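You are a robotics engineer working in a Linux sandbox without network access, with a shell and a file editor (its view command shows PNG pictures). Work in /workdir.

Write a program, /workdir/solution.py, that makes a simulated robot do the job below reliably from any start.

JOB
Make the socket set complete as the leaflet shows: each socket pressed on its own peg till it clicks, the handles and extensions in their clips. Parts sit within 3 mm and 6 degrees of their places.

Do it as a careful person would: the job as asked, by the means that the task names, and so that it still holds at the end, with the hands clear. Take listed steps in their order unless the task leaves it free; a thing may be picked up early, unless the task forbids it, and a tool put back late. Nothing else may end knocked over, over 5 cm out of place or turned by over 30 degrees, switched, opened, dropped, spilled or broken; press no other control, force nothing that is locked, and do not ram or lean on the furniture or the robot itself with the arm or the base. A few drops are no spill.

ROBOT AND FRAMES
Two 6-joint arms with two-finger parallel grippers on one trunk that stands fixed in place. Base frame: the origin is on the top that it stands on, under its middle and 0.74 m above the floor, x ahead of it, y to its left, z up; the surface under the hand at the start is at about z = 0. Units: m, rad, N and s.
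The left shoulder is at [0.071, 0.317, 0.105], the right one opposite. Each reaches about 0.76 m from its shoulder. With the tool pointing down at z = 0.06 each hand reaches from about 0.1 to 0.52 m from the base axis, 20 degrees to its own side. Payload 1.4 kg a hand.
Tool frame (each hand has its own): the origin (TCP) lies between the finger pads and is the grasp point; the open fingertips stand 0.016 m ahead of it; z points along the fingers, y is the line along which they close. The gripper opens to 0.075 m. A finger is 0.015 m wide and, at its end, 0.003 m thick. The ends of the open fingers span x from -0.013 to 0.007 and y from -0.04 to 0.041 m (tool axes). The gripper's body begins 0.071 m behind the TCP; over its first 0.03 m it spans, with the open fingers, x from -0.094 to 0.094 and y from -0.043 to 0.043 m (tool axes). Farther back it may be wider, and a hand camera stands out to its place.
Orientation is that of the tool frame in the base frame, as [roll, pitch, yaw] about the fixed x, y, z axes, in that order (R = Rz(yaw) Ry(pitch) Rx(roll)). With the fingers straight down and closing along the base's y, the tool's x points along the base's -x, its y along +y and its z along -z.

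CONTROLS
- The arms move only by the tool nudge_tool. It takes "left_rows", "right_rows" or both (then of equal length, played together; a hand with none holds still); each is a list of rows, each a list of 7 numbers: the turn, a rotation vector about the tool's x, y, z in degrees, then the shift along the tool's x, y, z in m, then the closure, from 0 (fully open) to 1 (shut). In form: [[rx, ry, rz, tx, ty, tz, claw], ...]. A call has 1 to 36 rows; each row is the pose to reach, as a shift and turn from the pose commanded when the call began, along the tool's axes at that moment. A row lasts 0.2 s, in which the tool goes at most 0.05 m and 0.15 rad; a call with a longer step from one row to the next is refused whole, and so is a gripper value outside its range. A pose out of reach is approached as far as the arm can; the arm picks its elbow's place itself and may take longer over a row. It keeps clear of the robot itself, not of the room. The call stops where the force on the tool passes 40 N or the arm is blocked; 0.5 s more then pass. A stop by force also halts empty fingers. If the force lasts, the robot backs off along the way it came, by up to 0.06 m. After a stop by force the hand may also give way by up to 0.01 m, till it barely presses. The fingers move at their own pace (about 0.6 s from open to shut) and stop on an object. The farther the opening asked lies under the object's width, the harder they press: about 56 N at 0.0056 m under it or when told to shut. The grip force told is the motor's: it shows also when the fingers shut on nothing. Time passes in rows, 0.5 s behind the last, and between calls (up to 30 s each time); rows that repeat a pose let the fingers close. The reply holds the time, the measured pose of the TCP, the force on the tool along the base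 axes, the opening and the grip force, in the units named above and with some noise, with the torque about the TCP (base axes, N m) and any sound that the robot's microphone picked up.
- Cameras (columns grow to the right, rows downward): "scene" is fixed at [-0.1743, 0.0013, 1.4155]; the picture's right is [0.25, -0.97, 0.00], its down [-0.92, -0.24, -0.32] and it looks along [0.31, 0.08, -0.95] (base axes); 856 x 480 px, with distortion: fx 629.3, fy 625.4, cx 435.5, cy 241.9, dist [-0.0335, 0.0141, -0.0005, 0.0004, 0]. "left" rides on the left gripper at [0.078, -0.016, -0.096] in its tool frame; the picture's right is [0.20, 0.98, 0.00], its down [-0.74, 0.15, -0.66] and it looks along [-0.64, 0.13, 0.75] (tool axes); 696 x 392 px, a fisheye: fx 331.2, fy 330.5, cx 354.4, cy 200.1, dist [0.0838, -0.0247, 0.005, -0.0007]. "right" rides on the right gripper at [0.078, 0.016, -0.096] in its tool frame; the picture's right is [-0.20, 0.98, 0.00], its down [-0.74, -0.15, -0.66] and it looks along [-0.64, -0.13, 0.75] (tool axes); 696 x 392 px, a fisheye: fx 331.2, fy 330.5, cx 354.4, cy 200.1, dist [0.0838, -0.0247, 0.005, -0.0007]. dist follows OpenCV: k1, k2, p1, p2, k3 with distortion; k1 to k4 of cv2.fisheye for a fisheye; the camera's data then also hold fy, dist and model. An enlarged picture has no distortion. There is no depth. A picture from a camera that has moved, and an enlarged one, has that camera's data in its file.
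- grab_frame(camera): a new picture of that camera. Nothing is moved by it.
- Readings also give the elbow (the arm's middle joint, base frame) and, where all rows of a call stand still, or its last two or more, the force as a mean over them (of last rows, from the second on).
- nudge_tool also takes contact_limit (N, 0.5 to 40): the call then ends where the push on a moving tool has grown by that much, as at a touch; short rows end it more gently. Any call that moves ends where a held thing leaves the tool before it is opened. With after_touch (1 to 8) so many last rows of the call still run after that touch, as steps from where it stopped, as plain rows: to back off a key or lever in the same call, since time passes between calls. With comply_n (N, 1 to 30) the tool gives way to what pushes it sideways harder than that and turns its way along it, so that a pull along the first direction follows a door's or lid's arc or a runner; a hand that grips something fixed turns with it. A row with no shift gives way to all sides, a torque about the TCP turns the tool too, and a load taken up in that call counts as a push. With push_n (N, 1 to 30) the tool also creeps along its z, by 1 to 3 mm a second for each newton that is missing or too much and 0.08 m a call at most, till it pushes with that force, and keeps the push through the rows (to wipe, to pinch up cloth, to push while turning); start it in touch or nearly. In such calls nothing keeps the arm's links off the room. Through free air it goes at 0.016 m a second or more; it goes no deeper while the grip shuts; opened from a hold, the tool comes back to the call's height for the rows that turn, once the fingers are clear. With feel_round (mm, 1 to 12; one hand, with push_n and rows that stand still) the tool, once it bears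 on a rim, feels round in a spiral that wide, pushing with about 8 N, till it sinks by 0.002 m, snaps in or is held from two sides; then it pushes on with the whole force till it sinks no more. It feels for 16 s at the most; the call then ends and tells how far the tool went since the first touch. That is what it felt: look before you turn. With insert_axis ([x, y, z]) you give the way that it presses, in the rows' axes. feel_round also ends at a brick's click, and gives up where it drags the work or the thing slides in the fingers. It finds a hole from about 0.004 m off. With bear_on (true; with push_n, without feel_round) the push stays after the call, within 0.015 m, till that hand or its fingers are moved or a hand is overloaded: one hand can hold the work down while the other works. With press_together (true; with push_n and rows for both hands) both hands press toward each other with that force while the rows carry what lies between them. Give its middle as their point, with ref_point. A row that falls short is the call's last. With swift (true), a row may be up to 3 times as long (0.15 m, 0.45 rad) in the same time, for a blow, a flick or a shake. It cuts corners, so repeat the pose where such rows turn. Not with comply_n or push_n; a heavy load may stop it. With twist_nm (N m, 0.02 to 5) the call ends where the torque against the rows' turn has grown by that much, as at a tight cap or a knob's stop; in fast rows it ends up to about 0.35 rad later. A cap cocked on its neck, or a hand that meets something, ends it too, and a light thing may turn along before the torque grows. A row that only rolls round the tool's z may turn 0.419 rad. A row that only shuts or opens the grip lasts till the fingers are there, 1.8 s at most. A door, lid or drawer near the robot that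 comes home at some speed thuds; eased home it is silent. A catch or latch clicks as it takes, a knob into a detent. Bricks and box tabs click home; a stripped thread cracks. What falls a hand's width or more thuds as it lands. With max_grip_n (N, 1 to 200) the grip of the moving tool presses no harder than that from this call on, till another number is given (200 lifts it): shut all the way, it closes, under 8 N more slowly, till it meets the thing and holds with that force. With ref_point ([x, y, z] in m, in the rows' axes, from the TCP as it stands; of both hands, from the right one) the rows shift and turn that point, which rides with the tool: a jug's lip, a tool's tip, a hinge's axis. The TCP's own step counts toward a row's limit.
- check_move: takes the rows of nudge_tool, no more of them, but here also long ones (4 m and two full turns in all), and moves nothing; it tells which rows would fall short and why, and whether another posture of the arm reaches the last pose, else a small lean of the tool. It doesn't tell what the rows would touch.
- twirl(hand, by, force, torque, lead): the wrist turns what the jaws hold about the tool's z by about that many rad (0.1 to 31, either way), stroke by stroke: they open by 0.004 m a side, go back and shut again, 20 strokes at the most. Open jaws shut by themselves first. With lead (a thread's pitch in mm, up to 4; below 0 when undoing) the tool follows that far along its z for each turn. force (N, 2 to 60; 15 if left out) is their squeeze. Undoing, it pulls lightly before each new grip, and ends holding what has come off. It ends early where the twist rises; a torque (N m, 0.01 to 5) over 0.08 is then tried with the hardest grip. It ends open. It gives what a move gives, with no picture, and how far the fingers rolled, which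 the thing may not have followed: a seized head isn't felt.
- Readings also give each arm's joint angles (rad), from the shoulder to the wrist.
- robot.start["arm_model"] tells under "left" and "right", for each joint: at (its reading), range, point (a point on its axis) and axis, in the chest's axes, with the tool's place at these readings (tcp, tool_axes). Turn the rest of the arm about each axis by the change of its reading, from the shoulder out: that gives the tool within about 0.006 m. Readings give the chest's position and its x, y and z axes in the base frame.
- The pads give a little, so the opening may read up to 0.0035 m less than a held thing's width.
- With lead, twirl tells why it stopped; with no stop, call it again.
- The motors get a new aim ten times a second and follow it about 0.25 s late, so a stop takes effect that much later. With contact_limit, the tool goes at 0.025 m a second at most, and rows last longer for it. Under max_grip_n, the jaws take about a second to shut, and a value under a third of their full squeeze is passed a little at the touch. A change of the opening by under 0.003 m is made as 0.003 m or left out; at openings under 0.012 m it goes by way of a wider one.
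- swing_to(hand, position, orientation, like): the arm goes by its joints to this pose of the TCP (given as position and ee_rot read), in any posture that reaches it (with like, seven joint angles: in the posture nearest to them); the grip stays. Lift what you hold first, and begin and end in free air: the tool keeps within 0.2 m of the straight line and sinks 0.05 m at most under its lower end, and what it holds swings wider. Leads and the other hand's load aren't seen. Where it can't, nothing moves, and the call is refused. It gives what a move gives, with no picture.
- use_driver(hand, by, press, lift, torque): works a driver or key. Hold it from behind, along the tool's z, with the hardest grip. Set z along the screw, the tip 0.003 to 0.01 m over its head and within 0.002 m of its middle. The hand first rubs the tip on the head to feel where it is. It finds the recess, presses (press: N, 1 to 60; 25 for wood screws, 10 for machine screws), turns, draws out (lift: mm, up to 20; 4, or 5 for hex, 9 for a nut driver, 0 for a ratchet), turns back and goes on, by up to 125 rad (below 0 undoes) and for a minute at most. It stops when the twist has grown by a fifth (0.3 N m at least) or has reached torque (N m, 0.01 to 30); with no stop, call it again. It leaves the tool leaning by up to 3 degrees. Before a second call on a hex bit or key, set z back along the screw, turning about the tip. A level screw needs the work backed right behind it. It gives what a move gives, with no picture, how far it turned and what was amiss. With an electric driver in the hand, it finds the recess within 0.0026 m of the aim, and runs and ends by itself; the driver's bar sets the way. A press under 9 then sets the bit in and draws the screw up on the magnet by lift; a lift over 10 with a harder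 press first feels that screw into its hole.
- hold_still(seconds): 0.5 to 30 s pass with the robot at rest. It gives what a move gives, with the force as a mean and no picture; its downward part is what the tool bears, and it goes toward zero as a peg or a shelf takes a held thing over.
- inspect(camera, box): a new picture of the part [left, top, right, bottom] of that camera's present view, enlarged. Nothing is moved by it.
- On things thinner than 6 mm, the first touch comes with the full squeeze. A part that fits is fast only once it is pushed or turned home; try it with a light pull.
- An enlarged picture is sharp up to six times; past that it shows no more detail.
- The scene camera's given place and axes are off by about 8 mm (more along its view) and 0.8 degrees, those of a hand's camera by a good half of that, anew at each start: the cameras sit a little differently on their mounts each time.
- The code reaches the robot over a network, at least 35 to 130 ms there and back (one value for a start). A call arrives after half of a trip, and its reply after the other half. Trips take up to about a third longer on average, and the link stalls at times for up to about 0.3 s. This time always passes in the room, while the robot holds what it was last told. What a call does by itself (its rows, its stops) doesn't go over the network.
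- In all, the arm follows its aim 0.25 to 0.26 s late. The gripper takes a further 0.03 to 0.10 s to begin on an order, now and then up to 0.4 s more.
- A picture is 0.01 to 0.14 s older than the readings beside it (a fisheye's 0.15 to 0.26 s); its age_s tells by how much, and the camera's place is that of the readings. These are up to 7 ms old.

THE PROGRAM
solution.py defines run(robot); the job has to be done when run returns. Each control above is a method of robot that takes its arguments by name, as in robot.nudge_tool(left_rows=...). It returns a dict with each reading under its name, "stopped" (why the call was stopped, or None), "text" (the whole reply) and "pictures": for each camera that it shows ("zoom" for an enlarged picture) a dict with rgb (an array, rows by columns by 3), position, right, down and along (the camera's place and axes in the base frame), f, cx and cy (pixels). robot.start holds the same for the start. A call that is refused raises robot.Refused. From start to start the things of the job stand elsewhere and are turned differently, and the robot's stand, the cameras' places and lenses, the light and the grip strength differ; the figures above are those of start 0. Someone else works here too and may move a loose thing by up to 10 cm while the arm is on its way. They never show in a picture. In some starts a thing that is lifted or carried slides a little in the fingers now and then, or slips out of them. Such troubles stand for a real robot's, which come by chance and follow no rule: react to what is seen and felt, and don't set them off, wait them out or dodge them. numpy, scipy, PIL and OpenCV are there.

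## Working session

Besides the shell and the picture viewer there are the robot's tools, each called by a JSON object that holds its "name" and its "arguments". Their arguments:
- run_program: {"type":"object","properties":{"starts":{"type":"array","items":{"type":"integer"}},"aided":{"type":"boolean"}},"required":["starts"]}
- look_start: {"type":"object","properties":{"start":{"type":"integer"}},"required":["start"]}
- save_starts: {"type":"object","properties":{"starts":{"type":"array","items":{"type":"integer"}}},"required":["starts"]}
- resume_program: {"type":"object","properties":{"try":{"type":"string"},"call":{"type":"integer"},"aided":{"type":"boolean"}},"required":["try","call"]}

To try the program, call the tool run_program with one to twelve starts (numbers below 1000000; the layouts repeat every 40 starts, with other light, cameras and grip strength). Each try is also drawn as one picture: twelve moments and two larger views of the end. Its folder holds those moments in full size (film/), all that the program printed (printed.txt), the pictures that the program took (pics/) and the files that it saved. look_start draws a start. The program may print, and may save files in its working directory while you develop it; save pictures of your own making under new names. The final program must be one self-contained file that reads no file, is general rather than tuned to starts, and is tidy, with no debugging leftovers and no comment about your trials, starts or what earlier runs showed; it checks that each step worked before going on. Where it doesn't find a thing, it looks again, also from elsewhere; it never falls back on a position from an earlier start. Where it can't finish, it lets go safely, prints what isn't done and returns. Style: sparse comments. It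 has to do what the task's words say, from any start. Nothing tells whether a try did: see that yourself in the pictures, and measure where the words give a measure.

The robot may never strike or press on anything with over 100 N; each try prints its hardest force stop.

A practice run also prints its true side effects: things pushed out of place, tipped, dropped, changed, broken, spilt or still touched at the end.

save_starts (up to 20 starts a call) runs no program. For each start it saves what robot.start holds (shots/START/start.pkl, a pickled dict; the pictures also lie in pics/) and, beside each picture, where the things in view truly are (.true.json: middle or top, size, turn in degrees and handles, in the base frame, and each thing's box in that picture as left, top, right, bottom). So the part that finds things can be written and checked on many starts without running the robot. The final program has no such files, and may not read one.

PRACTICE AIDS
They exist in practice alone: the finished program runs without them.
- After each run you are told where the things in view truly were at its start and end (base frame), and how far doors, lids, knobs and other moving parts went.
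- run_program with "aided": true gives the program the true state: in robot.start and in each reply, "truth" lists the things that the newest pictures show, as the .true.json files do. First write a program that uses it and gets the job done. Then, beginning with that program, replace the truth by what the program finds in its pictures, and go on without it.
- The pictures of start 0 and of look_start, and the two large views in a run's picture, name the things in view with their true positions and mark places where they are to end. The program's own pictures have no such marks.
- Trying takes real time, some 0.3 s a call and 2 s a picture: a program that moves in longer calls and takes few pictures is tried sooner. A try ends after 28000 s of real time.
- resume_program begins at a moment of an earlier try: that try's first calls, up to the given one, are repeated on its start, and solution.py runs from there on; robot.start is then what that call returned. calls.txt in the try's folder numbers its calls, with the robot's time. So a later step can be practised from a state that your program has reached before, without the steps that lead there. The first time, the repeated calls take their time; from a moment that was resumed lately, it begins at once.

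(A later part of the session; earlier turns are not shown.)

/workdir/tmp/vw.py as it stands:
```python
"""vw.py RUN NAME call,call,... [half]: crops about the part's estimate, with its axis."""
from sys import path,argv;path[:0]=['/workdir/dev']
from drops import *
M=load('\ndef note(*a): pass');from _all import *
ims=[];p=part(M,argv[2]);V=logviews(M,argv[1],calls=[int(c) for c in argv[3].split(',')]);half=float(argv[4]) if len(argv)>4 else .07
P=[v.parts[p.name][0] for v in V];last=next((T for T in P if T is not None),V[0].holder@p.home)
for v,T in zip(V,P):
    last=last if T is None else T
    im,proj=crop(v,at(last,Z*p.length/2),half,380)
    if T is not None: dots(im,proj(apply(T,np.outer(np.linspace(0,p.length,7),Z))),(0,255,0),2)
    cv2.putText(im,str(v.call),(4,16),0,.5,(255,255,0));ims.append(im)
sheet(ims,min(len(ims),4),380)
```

{"name": "run_program", "arguments": {"starts": [466,471,444,453,469,478], "aided": true}}

```text
start 466: the program ran to its end; ended at 2383 s after 1138 calls; force stops 0; side effects: none; picture: runs/064_start466/film.png
truly, at the start (base frame, m): socket holder middle [0.284, -0.208, 0.018], turned -91.0 degrees; ratchet handle middle [0.367, 0.264, 0.017], turned -3.0 degrees; short extension middle [0.469, -0.544, 0.01], turned -115.0 degrees; long extension middle [0.212, -0.684, 0.009], turned -22.0 degrees; spinner handle middle [0.47, 0.107, 0.013], turned -87.0 degrees; red-banded socket middle [0.087, -0.048, 0.021], turned -120.0 degrees; orange-banded socket middle [0.096, -0.493, 0.021], turned -18.0 degrees; yellow-banded socket middle [0.195, 0.033, 0.021], turned 76.0 degrees; green-banded socket middle [0.292, -0.511, 0.021], turned 77.0 degrees; teal-banded socket middle [0.407, 0.089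, 0.019], turned -155.0 degrees; blue-banded socket middle [0.207, -0.467, 0.019], turned -84.0 degrees; purple-banded socket middle [0.106, 0.054, 0.019], turned 9.0 degrees; pink-banded socket middle [0.383, -0.49, 0.019], turned 143.0 degrees; brown-banded socket middle [0.309, 0.11, 0.019], turned -29.0 degrees; white-banded socket middle [0.2, -0.516, 0.019], turned -32.0 degrees; black-banded socket middle [0.166, 0.11, 0.019], turned 147.0 degrees
truly, at the end (base frame, m): socket holder middle [0.284, -0.208, 0.018], turned -91.0 degrees; ratchet handle middle [0.246, -0.151, 0.036], turned -91.0 degrees; short extension middle [0.244, -0.332, 0.031], turned -92.0 degrees; long extension middle [0.201, -0.118, 0.031], turned -91.0 degrees; spinner handle middle [0.199, -0.293, 0.031], turned -91.0 degrees; red-banded socket middle [0.364, -0.059, 0.033], turned -159.0 degrees; orange-banded socket middle [0.363, -0.113, 0.033], turned 123.0 degrees; yellow-banded socket middle [0.363, -0.163, 0.033], turned -36.0 degrees; green-banded socket middle [0.362, -0.21, 0.033], turned 179.0 degrees; teal-banded socket middle [0.361, -0.253, 0.031], turned -134.0 degrees; blue-banded socket middle [0.36, -0.293, 0.031], turned -82.0 degrees; purple-banded socket middle [0.361, -0.33, 0.032], turned 11.0 degrees; pink-banded socket middle [0.359, -0.364, 0.031], turned 94.0 degrees; brown-banded socket middle [0.3, -0.056, 0.031], turned -47.0 degrees; white-banded socket middle [0.299, -0.1, 0.031], turned 57.0 degrees; black-banded socket middle [0.299, -0.143, 0.031], turned 133.0 degrees
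The set is complete.
real 1902 calls 1138

start 471: the program ran to its end; ended at 2605 s after 1203 calls; force stops 0; side effects: none; picture: runs/064_start471/film.png
truly, at the start (base frame, m): socket holder middle [0.309, -0.232, 0.018], turned -90.0 degrees; ratchet handle middle [0.236, 0.264, 0.017], turned -2.0 degrees; short extension middle [0.423, -0.56, 0.01], turned -83.0 degrees; long extension middle [0.396, -0.681, 0.009], turned 26.0 degrees; spinner handle middle [0.419, 0.102, 0.013], turned -88.0 degrees; red-banded socket middle [0.128, -0.056, 0.021], turned -80.0 degrees; orange-banded socket middle [0.157, -0.553, 0.021], turned -22.0 degrees; yellow-banded socket middle [0.292, 0.09, 0.021], turned 59.0 degrees; green-banded socket middle [0.295, -0.516, 0.021], turned 59.0 degrees; teal-banded socket middle [0.364, 0.172, 0.019], turned -135.0 degrees; blue-banded socket middle [0.106, -0.439, 0.019], turned -84.0 degrees; purple-banded socket middle [0.308, 0.203, 0.019], turned 11.0 degrees; pink-banded socket middle [0.363, -0.46, 0.019], turned 154.0 degrees; brown-banded socket middle [0.259, 0.146, 0.019], turned -15.0 degrees; white-banded socket middle [0.158, -0.413, 0.019], turned -45.0 degrees; black-banded socket middle [0.187, 0.143, 0.019], turned 132.0 degrees
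truly, at the end (base frame, m): socket holder middle [0.309, -0.232, 0.018], turned -90.0 degrees; ratchet handle middle [0.271, -0.176, 0.036], turned -91.0 degrees; short extension middle [0.27, -0.355, 0.031], turned -90.0 degrees; long extension middle [0.225, -0.142, 0.031], turned -90.0 degrees; spinner handle middle [0.224, -0.318, 0.031], turned -91.0 degrees; red-banded socket middle [0.388, -0.082, 0.033], turned -125.0 degrees; orange-banded socket middle [0.388, -0.135, 0.033], turned 107.0 degrees; yellow-banded socket middle [0.387, -0.186, 0.033], turned -159.0 degrees; green-banded socket middle [0.387, -0.233, 0.033], turned 155.0 degrees; teal-banded socket middle [0.387, -0.276, 0.031], turned -121.0 degrees; blue-banded socket middle [0.387, -0.316, 0.031], turned -118.0 degrees; purple-banded socket middle [0.387, -0.353, 0.031], turned 155.0 degrees; pink-banded socket middle [0.386, -0.387, 0.031], turned 108.0 degrees; brown-banded socket middle [0.324, -0.08, 0.031], turned -40.0 degrees; white-banded socket middle [0.324, -0.123, 0.031], turned 68.0 degrees; black-banded socket middle [0.323, -0.167, 0.031], turned 87.0 degrees
The set is complete.
real 1989 calls 1203

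start 444: the program ran to its end; ended at 3491 s after 1600 calls; force stops 0; side effects: none; picture: runs/064_start444/film.png
truly, at the start (base frame, m): socket holder middle [0.287, 0.199, 0.018], turned -90.0 degrees; ratchet handle middle [0.438, 0.655, 0.017], turned 8.0 degrees; short extension middle [0.351, -0.189, 0.01], turned -91.0 degrees; long extension middle [0.272, -0.29, 0.009], turned 3.0 degrees; spinner handle middle [0.525, 0.398, 0.013], turned -125.0 degrees; red-banded socket middle [0.153, 0.443, 0.021], turned -99.0 degrees; orange-banded socket middle [0.123, -0.104, 0.021], turned -15.0 degrees; yellow-banded socket middle [0.217, 0.42, 0.021], turned 84.0 degrees; green-banded socket middle [0.285, -0.112, 0.021], turned 61.0 degrees; teal-banded socket middle [0.473, 0.53, 0.019], turned -158.0 degrees; blue-banded socket middle [0.125, -0.004, 0.019], turned -62.0 degrees; purple-banded socket middle [0.278, 0.61, 0.019], turned -45.0 degrees; pink-banded socket middle [0.391, -0.029, 0.019], turned 137.0 degrees; brown-banded socket middle [0.159, 0.518, 0.019], turned -44.0 degrees; white-banded socket middle [0.21, -0.085, 0.019], turned -34.0 degrees; black-banded socket middle [0.308, 0.543, 0.019], turned 126.0 degrees
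truly, at the end (base frame, m): socket holder middle [0.287, 0.199, 0.018], turned -90.0 degrees; ratchet handle middle [0.249, 0.255, 0.036], turned -90.0 degrees; short extension middle [0.248, 0.076, 0.031], turned -90.0 degrees; long extension middle [0.14, -0.067, 0.01], turned 20.0 degrees; spinner handle middle [0.203, 0.112, 0.031], turned -90.0 degrees; red-banded socket middle [0.365, 0.349, 0.033], turned -158.0 degrees; orange-banded socket middle [0.365, 0.296, 0.033], turned 6.0 degrees; yellow-banded socket middle [0.365, 0.245, 0.033], turned -25.0 degrees; green-banded socket middle [0.365, 0.198, 0.033], turned 50.0 degrees; teal-banded socket middle [0.365, 0.155, 0.031], turned 103.0 degrees; blue-banded socket middle [0.365, 0.115, 0.031], turned -71.0 degrees; purple-banded socket middle [0.251, 0.608, 0.019], turned 172.0 degrees; pink-banded socket middle [0.365, 0.044, 0.031], turned 150.0 degrees; brown-banded socket middle [0.301, 0.351, 0.031], turned -172.0 degrees; white-banded socket middle [0.301, 0.307, 0.031], turned 37.0 degrees; black-banded socket middle [0.301, 0.264, 0.031], turned 77.0 degrees
()})
    ~~~~~~~~~~~~^^^^^^^^^^^^^^^^^^^^^^^^^^^^^^^^^^^^^^^^^^^^^^^^^^^^^^^
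  File "solution.py", line 819, in command
    self.reply = getattr(self.robot, control)(**arguments)
                 ~~~~~~~~~~~~~~~~~~~~~~~~~~~~^^^^^^^^^^^^^
  File "solution.py", line 2248, in f
    if CALLS[0]>1600: raise KeyboardInterrupt('call cap')
                      ^^^^^^^^^^^^^^^^^^^^^^^^^^^^^^^^^^^
KeyboardInterrupt: call cap

real 2627 calls 1601

start 453: the program ran to its end; ended at 1895 s after 902 calls; force stops 0; side effects: none; picture: runs/064_start453/film.png
truly, at the start (base frame, m): socket holder middle [0.339, 0.083, 0.018], turned -90.0 degrees; ratchet handle middle [0.368, 0.546, 0.017], turned -16.0 degrees; short extension middle [0.376, -0.233, 0.01], turned -86.0 degrees; long extension middle [0.414, -0.366, 0.009], turned 22.0 degrees; spinner handle middle [0.489, 0.361, 0.013], turned -55.0 degrees; red-banded socket middle [0.171, 0.23, 0.021], turned -95.0 degrees; orange-banded socket middle [0.107, -0.162, 0.021], turned 9.0 degrees; yellow-banded socket middle [0.283, 0.392, 0.021], turned 82.0 degrees; green-banded socket middle [0.274, -0.211, 0.021], turned 58.0 degrees; teal-banded socket middle [0.39, 0.454, 0.019], turned -94.0 degrees; blue-banded socket middle [0.117, -0.022, 0.019], turned -75.0 degrees; purple-banded socket middle [0.156, 0.452, 0.019], turned -14.0 degrees; pink-banded socket middle [0.418, -0.136, 0.019], turned 134.0 degrees; brown-banded socket middle [0.16, 0.362, 0.019], turned -60.0 degrees; white-banded socket middle [0.214, -0.18, 0.019], turned -29.0 degrees; black-banded socket middle [0.403, 0.396, 0.019], turned 87.0 degrees
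truly, at the end (base frame, m): socket holder middle [0.339, 0.083, 0.018], turned -90.0 degrees; ratchet handle middle [0.3, 0.139, 0.036], turned -90.0 degrees; short extension middle [0.301, -0.04, 0.031], turned -90.0 degrees; long extension middle [0.256, 0.172, 0.031], turned -91.0 degrees; spinner handle middle [0.255, -0.004, 0.031], turned -90.0 degrees; red-banded socket middle [0.417, 0.233, 0.033], turned -86.0 degrees; orange-banded socket middle [0.417, 0.179, 0.033], turned 47.0 degrees; yellow-banded socket middle [0.417, 0.129, 0.033], turned -8.0 degrees; green-banded socket middle [0.417, 0.082, 0.033], turned 98.0 degrees; teal-banded socket middle [0.416, 0.039, 0.031], turned 175.0 degrees; blue-banded socket middle [0.416, -0.002, 0.031], turned -15.0 degrees; purple-banded socket middle [0.416, -0.038, 0.031], turned 166.0 degrees; pink-banded socket middle [0.416, -0.072, 0.031], turned -165.0 degrees; brown-banded socket middle [0.353, 0.235, 0.031], turned -141.0 degrees; white-banded socket middle [0.354, 0.191, 0.031], turned 64.0 degrees; black-banded socket middle [0.353, 0.148, 0.031], turned 52.0 degrees
The set is complete.
real 1485 calls 902

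start 469: the program ran to its end; ended at 2674 s after 1300 calls; force stops 0; side effects: none; picture: runs/064_start469/film.png
truly, at the start (base frame, m): socket holder middle [0.27, 0.176, 0.018], turned -84.0 degrees; ratchet handle middle [0.262, 0.627, 0.017], turned -1.0 degrees; short extension middle [0.423, -0.182, 0.01], turned -112.0 degrees; long extension middle [0.262, -0.294, 0.009], turned -15.0 degrees; spinner handle middle [0.484, 0.504, 0.013], turned -118.0 degrees; red-banded socket middle [0.198, 0.419, 0.021], turned -97.0 degrees; orange-banded socket middle [0.09, -0.149, 0.021], turned 24.0 degrees; yellow-banded socket middle [0.283, 0.49, 0.021], turned 70.0 degrees; green-banded socket middle [0.296, -0.126, 0.021], turned 77.0 degrees; teal-banded socket middle [0.346, 0.549, 0.019], turned -128.0 degrees; blue-banded socket middle [0.174, -0.064, 0.019], turned -107.0 degrees; purple-banded socket middle [0.172, 0.556, 0.019], turned 23.0 degrees; pink-banded socket middle [0.376, -0.065, 0.019], turned 131.0 degrees; brown-banded socket middle [0.123, 0.42, 0.019], turned -47.0 degrees; white-banded socket middle [0.099, -0.008, 0.019], turned -20.0 degrees; black-banded socket middle [0.261, 0.543, 0.019], turned 96.0 degrees
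truly, at the end (base frame, m): socket holder middle [0.27, 0.176, 0.018], turned -84.0 degrees; ratchet handle middle [0.225, 0.229, 0.036], turned -84.0 degrees; short extension middle [0.244, 0.05, 0.031], turned -83.0 degrees; long extension middle [0.177, 0.257, 0.031], turned -83.0 degrees; spinner handle middle [0.195, 0.082, 0.031], turned -84.0 degrees; red-banded socket middle [0.332, 0.334, 0.033], turned -115.0 degrees; orange-banded socket middle [0.338, 0.281, 0.033], turned 176.0 degrees; yellow-banded socket middle [0.342, 0.231, 0.033], turned 12.0 degrees; green-banded socket middle [0.347, 0.184, 0.033], turned 160.0 degrees; teal-banded socket middle [0.352, 0.141, 0.031], turned 74.0 degrees; blue-banded socket middle [0.356, 0.101, 0.031], turned -86.0 degrees; purple-banded socket middle [0.36, 0.065, 0.031], turned -94.0 degrees; pink-banded socket middle [0.363, 0.031, 0.031], turned 114.0 degrees; brown-banded socket middle [0.268, 0.329, 0.031], turned -56.0 degrees; white-banded socket middle [0.272, 0.286, 0.031], turned 104.0 degrees; black-banded socket middle [0.277, 0.243, 0.031], turned 27.0 degrees
The set is complete.
real 2140 calls 1300

start 478: the program ran to its end; ended at 2644 s after 1226 calls; force stops 0; side effects: none; picture: runs/064_start478/film.png
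truly, at the start (base frame, m): socket holder middle [0.336, -0.012, 0.018], turned -86.0 degrees; ratchet handle middle [0.371, 0.458, 0.017], turned -14.0 degrees; short extension middle [0.386, -0.345, 0.01], turned -71.0 degrees; long extension middle [0.273, -0.448, 0.009], turned -7.0 degrees; spinner handle middle [0.455, 0.3, 0.013], turned -87.0 degrees; red-banded socket middle [0.144, 0.189, 0.021], turned -60.0 degrees; orange-banded socket middle [0.13, -0.396, 0.021], turned -7.0 degrees; yellow-banded socket middle [0.216, 0.225, 0.021], turned 62.0 degrees; green-banded socket middle [0.293, -0.32, 0.021], turned 70.0 degrees; teal-banded socket middle [0.294, 0.251, 0.019], turned -119.0 degrees; blue-banded socket middle [0.12, -0.144, 0.019], turned -107.0 degrees; purple-banded socket middle [0.17, 0.326, 0.019], turned -15.0 degrees; pink-banded socket middle [0.406, -0.239, 0.019], turned 139.0 degrees; brown-banded socket middle [0.158, 0.271, 0.019], turned -51.0 degrees; white-banded socket middle [0.189, -0.29, 0.019], turned -79.0 degrees; black-banded socket middle [0.281, 0.333, 0.019], turned 80.0 degrees
truly, at the end (base frame, m): socket holder middle [0.336, -0.012, 0.018], turned -86.0 degrees; ratchet handle middle [0.293, 0.042, 0.036], turned -86.0 degrees; short extension middle [0.306, -0.137, 0.031], turned -86.0 degrees; long extension middle [0.246, 0.07, 0.031], turned -86.0 degrees; spinner handle middle [0.258, -0.104, 0.031], turned -86.0 degrees; red-banded socket middle [0.404, 0.143, 0.033], turned -71.0 degrees; orange-banded socket middle [0.407, 0.089, 0.033], turned 31.0 degrees; yellow-banded socket middle [0.41, 0.039, 0.033], turned 94.0 degrees; green-banded socket middle [0.414, -0.008, 0.033], turned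 139.0 degrees; teal-banded socket middle [0.416, -0.051, 0.031], turned -174.0 degrees; blue-banded socket middle [0.419, -0.091, 0.031], turned -68.0 degrees; purple-banded socket middle [0.421, -0.128, 0.031], turned -146.0 degrees; pink-banded socket middle [0.423, -0.162, 0.031], turned -163.0 degrees; brown-banded socket middle [0.34, 0.14, 0.031], turned 176.0 degrees; white-banded socket middle [0.342, 0.097, 0.031], turned -110.0 degrees; black-banded socket middle [0.345, 0.054, 0.031], turned 38.0 degrees
The set is complete.
real 2042 calls 1226
```

```bash
cd /workdir; grep -E "DISPLACED" -A1 runs/064_*/notes.txt | cut -c6-150; echo; grep -E "NO WAY|TROUBLE|LEG|PERSIST|TOUR|TEXT.*(pop)" runs/064_start444/notes.txt | grep -v "home$" | cut -c1-100; for s in 466 471 453 469 478; do echo $s $(grep -E "NO WAY|TROUBLE|PERSIST|TOUR" runs/064_start$s/notes.txt | grep -v INJ | sed 's/TROUBLE//;s/ socket//;s/the //g' | cut -c1-45 | tr '\n' ';'); done
```

```text
178 TROUBLE INJECTED
276 TROUBLE INJECTED
415 LEG purple socket left 4.52 rest
417 TROUBLE the purple socket is no longer where it was
569 LEG purple socket left 6.77 rest
571 TROUBLE the purple socket is no longer where it was
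721 LEG purple socket left 8.5 rest
723 TROUBLE the purple socket is no longer where it was
858 LEG purple socket left 6.04 rest
860 TROUBLE the purple socket is no longer where it was
1012 LEG purple socket left 8.25 rest
1044 LEG purple socket left 9.32 rest
1052 TROUBLE missed the purple socket
1102 TROUBLE INJECTED
1122 LEG brown socket left 2.83 rest
1156 LEG brown socket left 7.27 rest
1266 TROUBLE INJECTED
1288 LEG deep red socket left 6.89 rest
1474 LEG spinner handle left 6.35 rest
1484 TROUBLE INJECTED
1515 LEG spinner handle left 8.91 rest
1529 TROUBLE the spinner handle is no longer where it was
1582 LEG long extension right 6.92 rest
466 122 red is no longer where it was;905 ratchet handle slipped out of left hand;1030 spinner handle slipped out of right han;
471 458 pink is no longer where it was;480 pink is no longer where it was;502 pink is no longer where it was;524 pink is no longer where it was;544 pink is no longer where it was;566 pink is no longer where it was;907 deep blue slipped out of right hand;
453 180 orange is no longer where it was;
469 742 grey slipped out of left hand;770 grey slipped out of left hand;
478 142 orange has shifted in fingers;222 missed yellow;608 teal is no longer where it was;
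```

```bash
cd /workdir && awk '$1>=265 && $1<=1075' runs/064_start444/notes.txt | grep -v "holder\|  in " | sed 's/ socket//' | cut -c1-130 | awk 'NR<34 || NR>62'; echo; awk '$1>=440 && $1<=500' runs/064_start471/notes.txt | grep -v "holder\|  in " | cut -c1-130
```

```text
268 spot purple 0.82 [1.3, 1.8, 0.0]
268    VS est [-534.4, -85.7, -12.0] true [-531.3, -87.0, -12.0] tilt 0.0 yaw -45.0
273   width left -1.61 [-0.3, -0.2, 0.9] [-0.0, -170.0, -0.0]
276 TROUBLE INJECTED
288   seek purple [12.3, 12.3, 10.5, 0.5, 2.6, 2.9, 7.5] [416.2, 80.7, 21.1] [-0.1, 0.1, -1.0]
294   seek purple [17.0, 17.0, 6.4, 6.5, 7.3, 5.2, 11.7] [419.8, 78.5, 20.1] [-0.0, 0.1, -1.0]
318   seek purple [16.9, 16.9, 6.8, 4.9, 5.8, 4.6, 5.9] [419.0, 79.2, 20.5] [-0.1, 0.1, -1.0]
324   seek purple [17.7, 17.7, 6.4, 5.2, 4.3, 14.1, 4.7] [420.1, 79.1, 19.7] [-0.0, 0.1, -1.0]
408   seek purple [16.4, 16.4, 5.2, 4.1, 3.3, 2.9, 3.0] [419.6, 79.5, 20.1] [-0.0, 0.1, -1.0]
415   seek purple [16.3, 16.3, 5.4, 4.2, 3.0, 12.8, 2.0] [419.7, 78.7, 20.3] [-0.0, 0.1, -1.0]
415    VS est [2.1, 57.1, -11.3] true [3.7, 57.0, -12.0] tilt 180.0 yaw -15.0
415 LEG purple left 4.52 rest
417 spot purple 0.01 1.57 [2.6, 5.1, -0.0]
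417 TROUBLE the purple is no longer where it was
425   seek purple [14.4, 16.2, 11.4, 6.2, 8.4, 14.4, 9.1] [414.1, 71.5, 18.2] [0.7, -0.7, -0.4]
431   seek purple [15.6, 15.6, 8.0, 10.5, 8.5, 9.8, 8.3] [419.6, 79.0, 21.2] [-0.2, 0.0, -1.0]
455   seek purple [17.2, 17.2, 6.2, 6.8, 7.0, 7.8, 6.3] [419.7, 79.6, 20.5] [-0.1, 0.1, -1.0]
469   seek purple [16.7, 16.7, 4.3, 5.0, 3.1, 3.7, 3.4] [420.4, 78.8, 19.5] [-0.0, 0.0, -1.0]
557   seek purple [16.2, 16.2, 3.7, 2.4, 2.7, 3.5, 1.9] [420.6, 78.5, 19.6] [-0.0, 0.0, -1.0]
569   seek purple [15.6, 15.6, 3.3, 2.7, 3.8, 13.2, 1.7] [419.8, 78.8, 20.1] [-0.1, 0.0, -1.0]
569    VS est [2.4, 57.4, -11.5] true [3.7, 57.0, -12.0] tilt 180.0 yaw -15.0
569 LEG purple left 6.77 rest
571 spot purple -0.03 1.89 [1.4, 2.4, -0.0]
571 TROUBLE the purple is no longer where it was
581   seek purple [11.4, 11.4, 6.3, 5.1, 5.5, 9.1, 5.8] [418.1, 78.9, 21.0] [-0.2, 0.1, -1.0]
587   seek purple [13.4, 13.4, 8.0, 10.3, 8.4, 3.6, 8.4] [418.3, 79.0, 21.5] [-0.2, 0.2, -1.0]
611   seek purple [15.4, 15.4, 4.9, 6.8, 6.3, 6.5, 5.7] [419.2, 79.3, 20.8] [-0.2, 0.1, -1.0]
623   seek purple [18.4, 18.4, 6.3, 10.6, 6.5, 5.8, 7.2] [419.3, 78.9, 20.0] [-0.1, 0.1, -1.0]
709   seek purple [19.2, 19.2, 6.3, 5.5, 17.1, 5.9, 4.8] [418.8, 80.1, 20.1] [-0.1, -0.0, -1.0]
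721   seek purple [19.3, 19.3, 6.9, 5.4, 5.5, 16.3, 3.8] [419.3, 79.2, 19.8] [-0.1, 0.0, -1.0]
721    VS est [2.0, 56.3, -11.2] true [3.7, 57.0, -12.0] tilt 180.0 yaw -15.0
721 LEG purple left 8.5 rest
723 spot purple 0.01 1.56 [0.4, 7.4, -0.0]
1054 CHECKPOINT purple 1054
1068   seek purple [39.0, 39.0, 20.2, 12.7, 30.2, 13.6, 22.2] [237.0, 607.3, 19.9] [0.0, -0.1, -1.0]
1074   seek purple [43.0, 43.0, 23.8, 23.4, 17.1, 16.3, 30.4] [237.1, 607.3, 19.8] [-0.1, -0.0, -1.0]
1074    VS est [-530.0, -114.1, -11.2] true [-529.3, -114.0, -12.0] tilt 180.0 yaw 172.0
1074 LEG pink right 14.58 home

441 spot purple socket 0.8 [0.0, 1.2, 0.0]
441    VS est [-352.6, -246.7, -12.0] true [-352.3, -245.0, -12.0] tilt 0.0 yaw -49.0
444   width right -1.51 [0.9, -0.6, 0.5] [-0.0, -170.0, -0.0]
448   hold 1.0 81.0 0.86 [0.1, 0.9, -0.0] [-0.1, -0.7, -1.6]
450    VS est [1.6, -0.3, 22.1] true [2.7, 0.0, 21.0] tilt 1.0 yaw 155.0
452   down [-0.5, 1.0, 5.8] [2.9, -2.6, 8.7] 57.3
453     TEXT nudge_tool heard: snap
453   push 14.0 [0.3, -0.2, -0.3] [2.2, -0.9, 16.6]
456 CHECKPOINT purple socket 456
456 LEG pink socket right 13.6 home
458 spot pink socket 0.04 [5.0, -2.5, 0.0]
458 TROUBLE the pink socket is no longer where it was
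472   seek pink socket [36.3, 36.3, 22.2, 19.1, 23.4, 9.4, 22.7] [277.4, -482.3, 19.7] [-0.0, 0.1, 1.0]
478   seek pink socket [40.0, 40.0, 25.3, 11.8, 25.8, 24.8, 25.7] [277.3, -481.2, 19.4] [-0.0, -0.0, 1.0]
478   identify pink socket 6.69
478    VS est [89.2, -84.7, -12.0] true [89.6, -86.0, -12.0] tilt 0.0 yaw 153.0
478 LEG pink socket right 12.79 home
480 spot pink socket 0.14 [6.2, -3.7, 0.0]
480 TROUBLE the pink socket is no longer where it was
494   seek pink socket [36.4, 36.4, 28.8, 24.7, 37.9, 18.6, 17.6] [278.7, -480.0, 20.2] [-0.1, -0.1, 1.0]
500   seek pink socket [40.0, 40.0, 25.8, 15.8, 11.3, 25.3, 26.4] [276.0, -483.8, 19.8] [0.0, 0.1, 1.0]
500   identify pink socket 5.44
500    VS est [89.9, -86.0, -12.0] true [89.6, -86.0, -12.0] tilt 0.0 yaw 153.0
500 LEG pink socket right 11.7 home
```

```bash
cd /workdir && python tmp/vw.py 064_start444 "purple socket" 417,571,723,860 0.07 && cp tmp/a.png tmp/b1.png; python tmp/vw.py 064_start471 "pink socket" 458,480,502,524 0.05; python -c "
import cv2,numpy as np
cv2.imwrite('tmp/a.png',np.vstack([cv2.imread('tmp/b1.png'),cv2.imread('tmp/a.png')]))"
```

```text
(no output)
```

View /workdir/tmp/a.png

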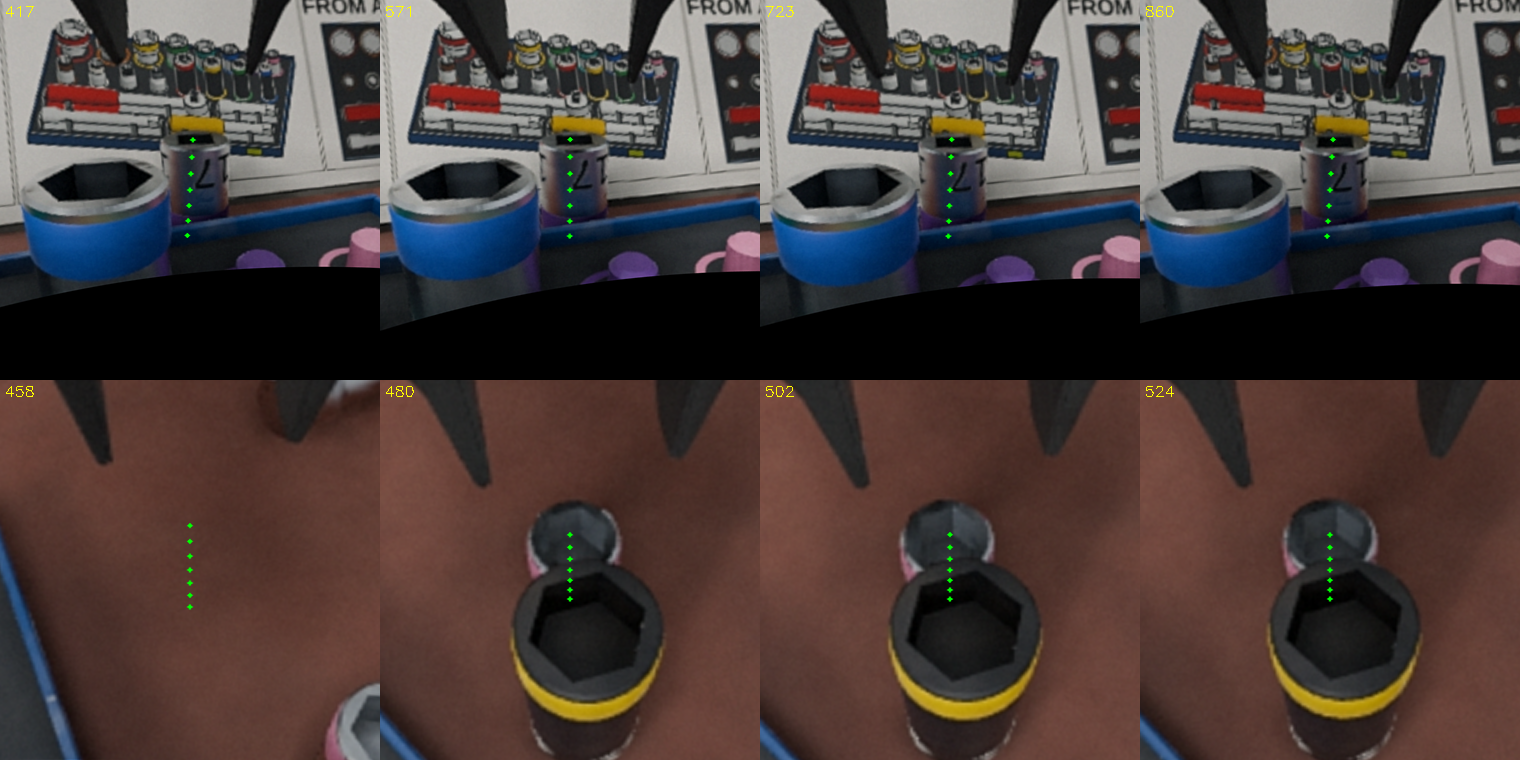

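```bash
cd /workdir && ls src && wc -l src/* && cat src/i_job.py
```

```text
a_geom.py
b_model.py
c_vision.py
d_parts.py
e_arm.py
f_world.py
f_zstray.py
g_plan.py
h_look.py
i_job.py
   117 src/a_geom.py
   143 src/b_model.py
   238 src/c_vision.py
   207 src/d_parts.py
   233 src/e_arm.py
   291 src/f_world.py
   168 src/f_zstray.py
   222 src/g_plan.py
   275 src/h_look.py
   339 src/i_job.py
  2233 total
# ---------------------------------------------------------------- the job

def aligned(actual, wanted, along):
    """The smallest motion that brings a part's axis, and the point so far along it, to where they are wanted."""
    swing = np.cross(actual[:3, 2], wanted[:3, 2])
    return shift(at(wanted, Z * along)) @ turn(swing) @ shift(-at(actual, Z * along))


class Job(Lookout):
    def spot(self, arm, part):
        """Corrects the part's pose from a close view."""
        view = arm.look()
        if part.stray:
            by_holder = self.sight_holder(arm, view)
            account_for(view, *scenery(self.world, part))
            spreads = np.geomspace(2 * MM, 0.5 * MM, 5)
            pose = refine(self.world, part, part.pose[None], [view], self.rng, spreads, free=[1, 1, 0, 0, 0, 1])
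            total, seen = evidence(part, pose[None], [view])
            there = total[0] > 0.03 * seen[0]
            note('spot', part.name, total[0] / (seen[0] + 1e-9), seen[0] / part.length / part.radius, (pose - part.pose)[:3, 3] / MM)
            pose = part.pose if by_holder else pose
        else:
            self.mark_others(part, [view])
            score, pose = polish(part, part.pose, [view], strict=False)
            there = score > 0.3
            if isinstance(part, Tool):
                ends, slid = slide_along(part, pose, view)
                pose = slid if ends > 0.25 else pose
            note('spot', part.name, score, (pose - part.pose)[:3, 3] / MM)
        if not there:
            part.lose()
            raise Trouble(f'the {part.name} is no longer where it was')
        part.pose = pose

    def pick(self, part, leg):
        arm, grip = leg.arm, inv(part.pose) @ leg.source
        opening = leg.grasp.width + (TAKING_SPARE if leg.merit > TIGHT else LEAVING_SPARE)
        self.travel(arm, arm.joints_for(hovering(arm, leg.source)), opening)
        self.spot(arm, part)
        compare(self, part, part.pose)
        if part.stray:
            self.world.tried_grasps.append(part.pose @ grip)
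        if not arm.settle(hovering(arm, part.pose @ grip, 10 * MM), Z * TIP, 2 * MM, 3):
            part.lose()
            raise Trouble(f'something is in the way of the {part.name}')
        if isinstance(part, Socket) and not part.stray:
            arm.settle(part.pose @ grip, Z * TIP, 2 * MM, 2)
        else:
            arm.line(part.pose @ grip, learn=False)
        arm.set_opening(0)
        width = arm.reading('gripper_width')
        hold = inv(arm.pose) @ part.pose
        note('  width', arm.hand, (width - leg.grasp.width) / MM, (inv(leg.grasp.hold) @ hold)[:3, 3] / MM, twist(leg.grasp.hold)[3:] / DEG)
        along = at(inv(hold), Z * TIP)[2]
        end_for_end = 2 * part.radius_at(part.length - along) if part.stray else leg.grasp.width
        if min(abs(width + 1.2 * MM - size) for size in (leg.grasp.width, end_for_end)) > 4 * MM:
            arm.set_opening(opening)
            part.lose()
            raise Trouble(f'missed the {part.name}')
        centred = hold.copy()
        centred[1, 2:] = leg.grasp.hold[1, 2:]
        arm.held, arm.width = part, width
        arm.hold = aligned(hold, centred, along) @ hold
        sockets = [other for other in self.world.parts if other.seated and isinstance(other, Socket)]
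        gripping, arm.sounds, part.seated = arm.pose, '', False
        arm.line(hovering(arm, gripping))
        if sockets and part not in sockets and 'pop' in arm.sounds:
            part.lose()
            arm.held = min(sockets, key=lambda other: norm(other.middle - gripping[:3, 3]))
            arm.hold, arm.held.seated = inv(gripping) @ arm.held.pose, False
            raise Trouble(f'the {arm.held.name} came off its peg')

    def measure_hold(self, arm):
        """Fits the held socket to an enlarged picture."""
        part = arm.held
        pixels = arm.lens.image_of(apply(inv(arm.mount) @ arm.hold, part_surface(part)))
        view = arm.look(np.r_[np.maximum(pixels.min(0) - 15, 0), np.minimum(pixels.max(0) + 15, arm.lens.size)])
        fits = []
        for slide in (0, -6 * MM, 6 * MM, -12 * MM):
            start = view.tool @ arm.hold @ shift(Z * slide)
            fits.append(fit_part(part, view, start, view.tool @ shift(Z * 0.008), [1.5 * MM, 1 * MM, 2 * MM, 0.01, 0.012, 0.01]))
            if fits[-1].share > 0.6:
                break
        fit = max(fits, key=lambda fit: fit.share + 0.16 * (fit is fits[0]))
        hold = inv(view.tool) @ fit.pose
        note('  hold', len(fits), fit.inliers, fit.share, twist(hold @ inv(arm.hold))[3:] / DEG, (hold - arm.hold)[:3, 3] / MM)
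        if fit.share < 0.36:
            raise Trouble(f'the {part.name} has shifted in the fingers')
        arm.hold = hold

    def line_up(self, arm):
        """Brings the held part over its mount; gives the tool's pose with the part at home."""
        part = arm.held
        arm.line(raised(aligned(arm.pose @ arm.hold, self.world.home(part), part.datum) @ arm.pose, part.clearance + 5 * MM))
        view = arm.look()
        self.follow_holder(arm, view)
        compare(self, arm.held, view.tool @ arm.hold)
        return aligned(view.tool @ arm.hold, self.world.home(part), part.datum) @ arm.pose

    def lower(self, arm, goal):
        datum = at(arm.hold, Z * arm.held.datum)
        arm.settle(raised(goal, arm.held.clearance), datum, 1.2 * MM, 6)
        arm.sounds = ''
        arm.line(goal, step=0.004, learn=False)
        note('  down', (at(arm.pose, datum) - at(goal, datum)) / MM, arm.reading('ft_force'), (arm.pose @ arm.hold)[2, 2] / DEG)

    def press(self, arm, goal):
        """Pushes the held socket down ever harder until it clicks, unless it stands on top of its peg."""
        foot, relaxed = arm.hold[:3, 3], arm.aim
        for force in (14, 18, 22):
            if arm.clicked:
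                break
            arm.push(foot, -Z * force)
            miss = at(arm.pose, foot) - at(goal, foot)
            note('  push', force, miss / MM, arm.reading('ft_force'))
            if miss[2] > 6.5 * MM or norm(miss[:2]) > 5 * MM:
                break
        if arm.aim_known:
            arm.send([relaxed] * 2)

    def release(self, arm, spare):
        arm.set_opening(arm.reading('gripper_width') + spare + 1.5 * MM)
        arm.held = None
        arm.line(hovering(arm, arm.pose))

    def seat_socket(self, arm):
        """The picture leaves a held socket's distance a little open, so a miss is followed by nearer and farther guesses."""
        part = arm.held
        for farther in np.array([-1, -3, 0.5, -2, 2, -4.5]) * MM:
            self.measure_hold(arm)
            seen = arm.hold
            sight = seen[:3, 3] - arm.mount[:3, 3]
            arm.hold = shift(sight * farther / norm(np.cross(sight, seen[:3, 2]))) @ seen
            goal = self.line_up(arm)
            self.lower(arm, goal)
            self.press(arm, goal)
            if arm.clicked:
                part.pose, part.seated = self.world.home(part), True
                self.release(arm, LEAVING_SPARE)
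                return
            arm.line(raised(goal, 30 * MM))
            arm.hold = seen
        raise Trouble(f'the {part.name} does not click home')

    def seat_tool(self, arm):
        """Dips the tool's thick end between the end stops, draws it back against its stop and beds the whole in the clips."""
        part = arm.held
        goal, home = self.line_up(arm), self.world.home(part)
        axis = home[:3, 2]
        dipped = home @ shift(-X * 1.5 * MM) @ about(Y, 12 * MM / part.length) @ inv(home) @ goal
        self.lower(arm, shift(axis * 3.5 * MM) @ dipped)
        state(self, arm, 'dip')
        arm.line(shift(-axis * 9 * MM) @ dipped, step=0.004, learn=False)
        state(self, arm, 'draw')
        stop = at(inv(goal @ arm.hold) @ arm.pose, arm.hold[:3, 3])[2]
        arm.line(shift(axis * (stop - 2 * MM) - Z * 2 * MM) @ goal, step=0.004, learn=False)
        state(self, arm, 'lay')
        arm.push(at(arm.hold, Z * part.datum), -12 * Z - axis)
        state(self, arm, 'push')
        arm.relax()
        part.pose = home
        self.release(arm, LEAVING_SPARE)
        self.check_tool(part)

    def square_up(self, ratchet):
        """Turns the ratchet upright by pinching its drive square, and leans it on one wall of its clips so that it stays so."""
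        grasps = [Grasp(inv(crosswise(ratchet.drive[2], flip, tilt, 0, -11 * MM - 5 * MM * tilt)),
                        ratchet.drive_width + 10 * MM, 8 * tilt)
                  for flip, tilt in grid([0, np.pi], np.array([0, 15, 28]) * DEG)]
        choices = options(self.world, ratchet, ratchet.pose, grasps)
        leg = best_leg(ratchet, grasps, choices, choices)
        if leg.merit < TIGHT:
            return
        arm = leg.arm
        self.travel(arm, arm.joints_for(hovering(arm, leg.source)), leg.grasp.width + TAKING_SPARE)
        self.follow_holder(arm, arm.look())
        compare(self, ratchet, ratchet.pose)
        goal = ratchet.pose @ inv(leg.grasp.hold)
        arm.settle(raised(goal, 16 * MM), Z * TIP, 1.2 * MM)
        arm.line(goal, step=0.004, learn=False)
        arm.set_opening(0)
        upright = abs(arm.reading('gripper_width') + 0.6 * MM - ratchet.drive_width) < 3 * MM
        note('  square', arm.hand, leg.merit, arm.reading('gripper_width') / MM, twist(inv(goal) @ arm.pose) / np.repeat([MM, DEG], 3))
        if upright:
            arm.line(ratchet.pose @ shift(Y * 4 * MM) @ about(Z, 1.5 * DEG) @ inv(leg.grasp.hold), learn=False)
        else:
            ratchet.lose()
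        arm.relax()
        self.release(arm, TAKING_SPARE)

    def side_view(self, part):
        """A view of the tool's clips from the side."""
        home = self.world.home(part)

        def sideways(eyes):
            sight = unit(eyes - at(home, Z * np.mean(part.sections[1][:2])))
            return -abs(sight @ home[:3, 2]) - 2 * abs(sight[:, 2] - 0.75)

        return self.holder_view(apply(home, np.outer(np.linspace(-0.01, part.length + 0.01, 7), Z)), sideways)

    def check_tool(self, part):
        """Looks whether a tool lies level between its end stops; if it seems not to, further views have a vote."""
        votes = 0
        for _ in range(3):
            view, home = self.side_view(part), self.world.home(part)
            score = agreement(part, home @ shift(np.outer([-2, 0, 2], Z * MM)), [view], strict=False).max()
            slope = shaft_slope(part, home, view)
            note('  check', score, slope / DEG)
            compare(self, part, part.pose)
            votes += 1 if score > 0.33 and -1.4 * DEG < slope < 2 * DEG else -1
            if votes not in (-1, 0):
                break
        part.seated = votes > 0
        if not part.seated:
            part.lose()

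    def set_down(self, arm, rest):
        part = arm.held
        goal = aligned(arm.pose @ arm.hold, rest, part.length / 2) @ arm.pose
        arm.settle(raised(goal, 8 * MM), Z * TIP, 3 * MM, 2)
        arm.line(raised(goal, -2.5 * MM), learn=False)
        part.pose = shift(rest[:3, 3] * [1, 1, 0]) if rest[2, 2] > 0.7 else rest
        self.release(arm, TAKING_SPARE)
        if part.stray:
            part.lose()

    def carry(self, leg):
        part, arm = leg.part, leg.arm
        self.pick(part, leg)
        self.travel(arm, arm.joints_for(hovering(arm, leg.target)))
        if leg.rest is not None:
            self.set_down(arm, leg.rest)
        elif isinstance(part, Socket):
            self.seat_socket(arm)
        else:
            self.seat_tool(arm)

    def put_back(self, arm):
        """Sets the held part down on the table, in whichever way its grasp allows."""
        part, grasp = arm.held, Grasp(arm.hold, arm.width, 0.0)
        hanging = downward(0 * Z, 0, 0) @ arm.hold
        for stance in part.stances + [raised(hanging, max(TIP, -apply(hanging, part_surface(part))[:, 2].min()))]:
            places = resting_places(self.world, part, stance, self.rng, 40)
            choices = [approaches(self.world, arm, part, place, [grasp]) for place in places]
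            usable = [(merits[0] + 4 * self.rng.random(), place, tools[0])
                      for place, (merits, tools) in zip(places, choices) if merits[0] > TIGHT]
            if usable:
                _, place, tool = max(usable, key=lambda item: item[0])
                self.travel(arm, arm.joints_for(hovering(arm, tool)))
                part.stray = True
                return self.set_down(arm, place)
        raise Trouble(f'no place to set the {part.name} down')

    def recover(self):
        """Gets the hands clear and empty after a setback."""
        for arm in self.arms:
            if arm.opening == 0 and not arm.held:
                with suppress(Trouble):
                    arm.set_opening(arm.reading('gripper_width') + LEAVING_SPARE)
            self.get_clear(arm)
            for _ in range(3):
                if arm.held:
                    with suppress(Trouble):
                        self.put_back(arm)
                    self.get_clear(arm)

    def take_stock(self):
        """Finds every part whose place is not known, so that the hands can keep clear of it."""
        for part in 2 * self.world.parts:
            if part.pose is None and not part.missing:
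                part.missing = not self.find(part)

    def put_home(self, part):
        setbacks = 0
        for attempt in range(14):
            if part.seated or setbacks > 5:
                break
            try:
                self.take_stock()
                if part.pose is None:
                    break
                leg = plan_leg(self.world, part, self.rng, whim=min(setbacks, 4), good_enough=max(6 - 2 * attempt, -3))
                if leg.part is None:
                    note('NO WAY', part.name, part.middle / MM)
                    break
                note('LEG', leg.part.name, leg.arm.hand, leg.merit, 'home' if leg.rest is None else 'rest')
                self.carry(leg)
            except Trouble as trouble:
                setbacks += 1
                note('TROUBLE', str(trouble))
                report(trouble)
                self.recover()
        checkpoint(self, part.name)

    def complete(self):
        for _ in range(4):
            for part in self.world.parts:
                part.missing = False
                self.put_home(part)
            for part in self.world.parts:
                if isinstance(part, Ratchet) and part.seated:
                    self.square_up(part)
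                if isinstance(part, Tool) and part.seated:
                    self.check_tool(part)
            if all(part.seated for part in self.world.parts):
                break

    def withdraw(self):
        """Parks the arms, the one at the holder turned away from it."""
        world = self.world
        self.recover()
        arm = min(self.arms, key=lambda a: norm((a.base - world.holder)[:2, 3]))
        poses = arm.parking + np.outer(np.linspace(-1.3, 1.3, 9), np.eye(6)[0])
        poses = poses[world.slack(arm, poses, arm.opening, wary=True) > 0.03]
        self.travel(arm, max([arm.parking, *poses], key=lambda q: norm((arm.pose_for(q) - world.holder)[:2, 3])))

    def persist(self, step):
        """Whether a step of the job succeeds within a few tries."""
        for attempt in range(4):
            try:
                if attempt and self.world.holder is not None:
                    self.recover()
                step()
                return True
            except Exception as trouble:
                note('PERSIST', traceback.format_exc()[-600:])
                report(trouble)
        return False


def run(robot):
    job = Job(robot)
    if job.persist(job.survey):
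        checkpoint(job, 'survey')
        job.persist(job.complete)
    if job.world.holder is not None and not job.persist(job.withdraw):
        print('Not done: the hands are not back at rest.')
    missing = [part.name for part in job.world.parts if not part.seated]
    print(f'Not done: {", ".join(missing)}.' if missing else 'The set is complete.')
```

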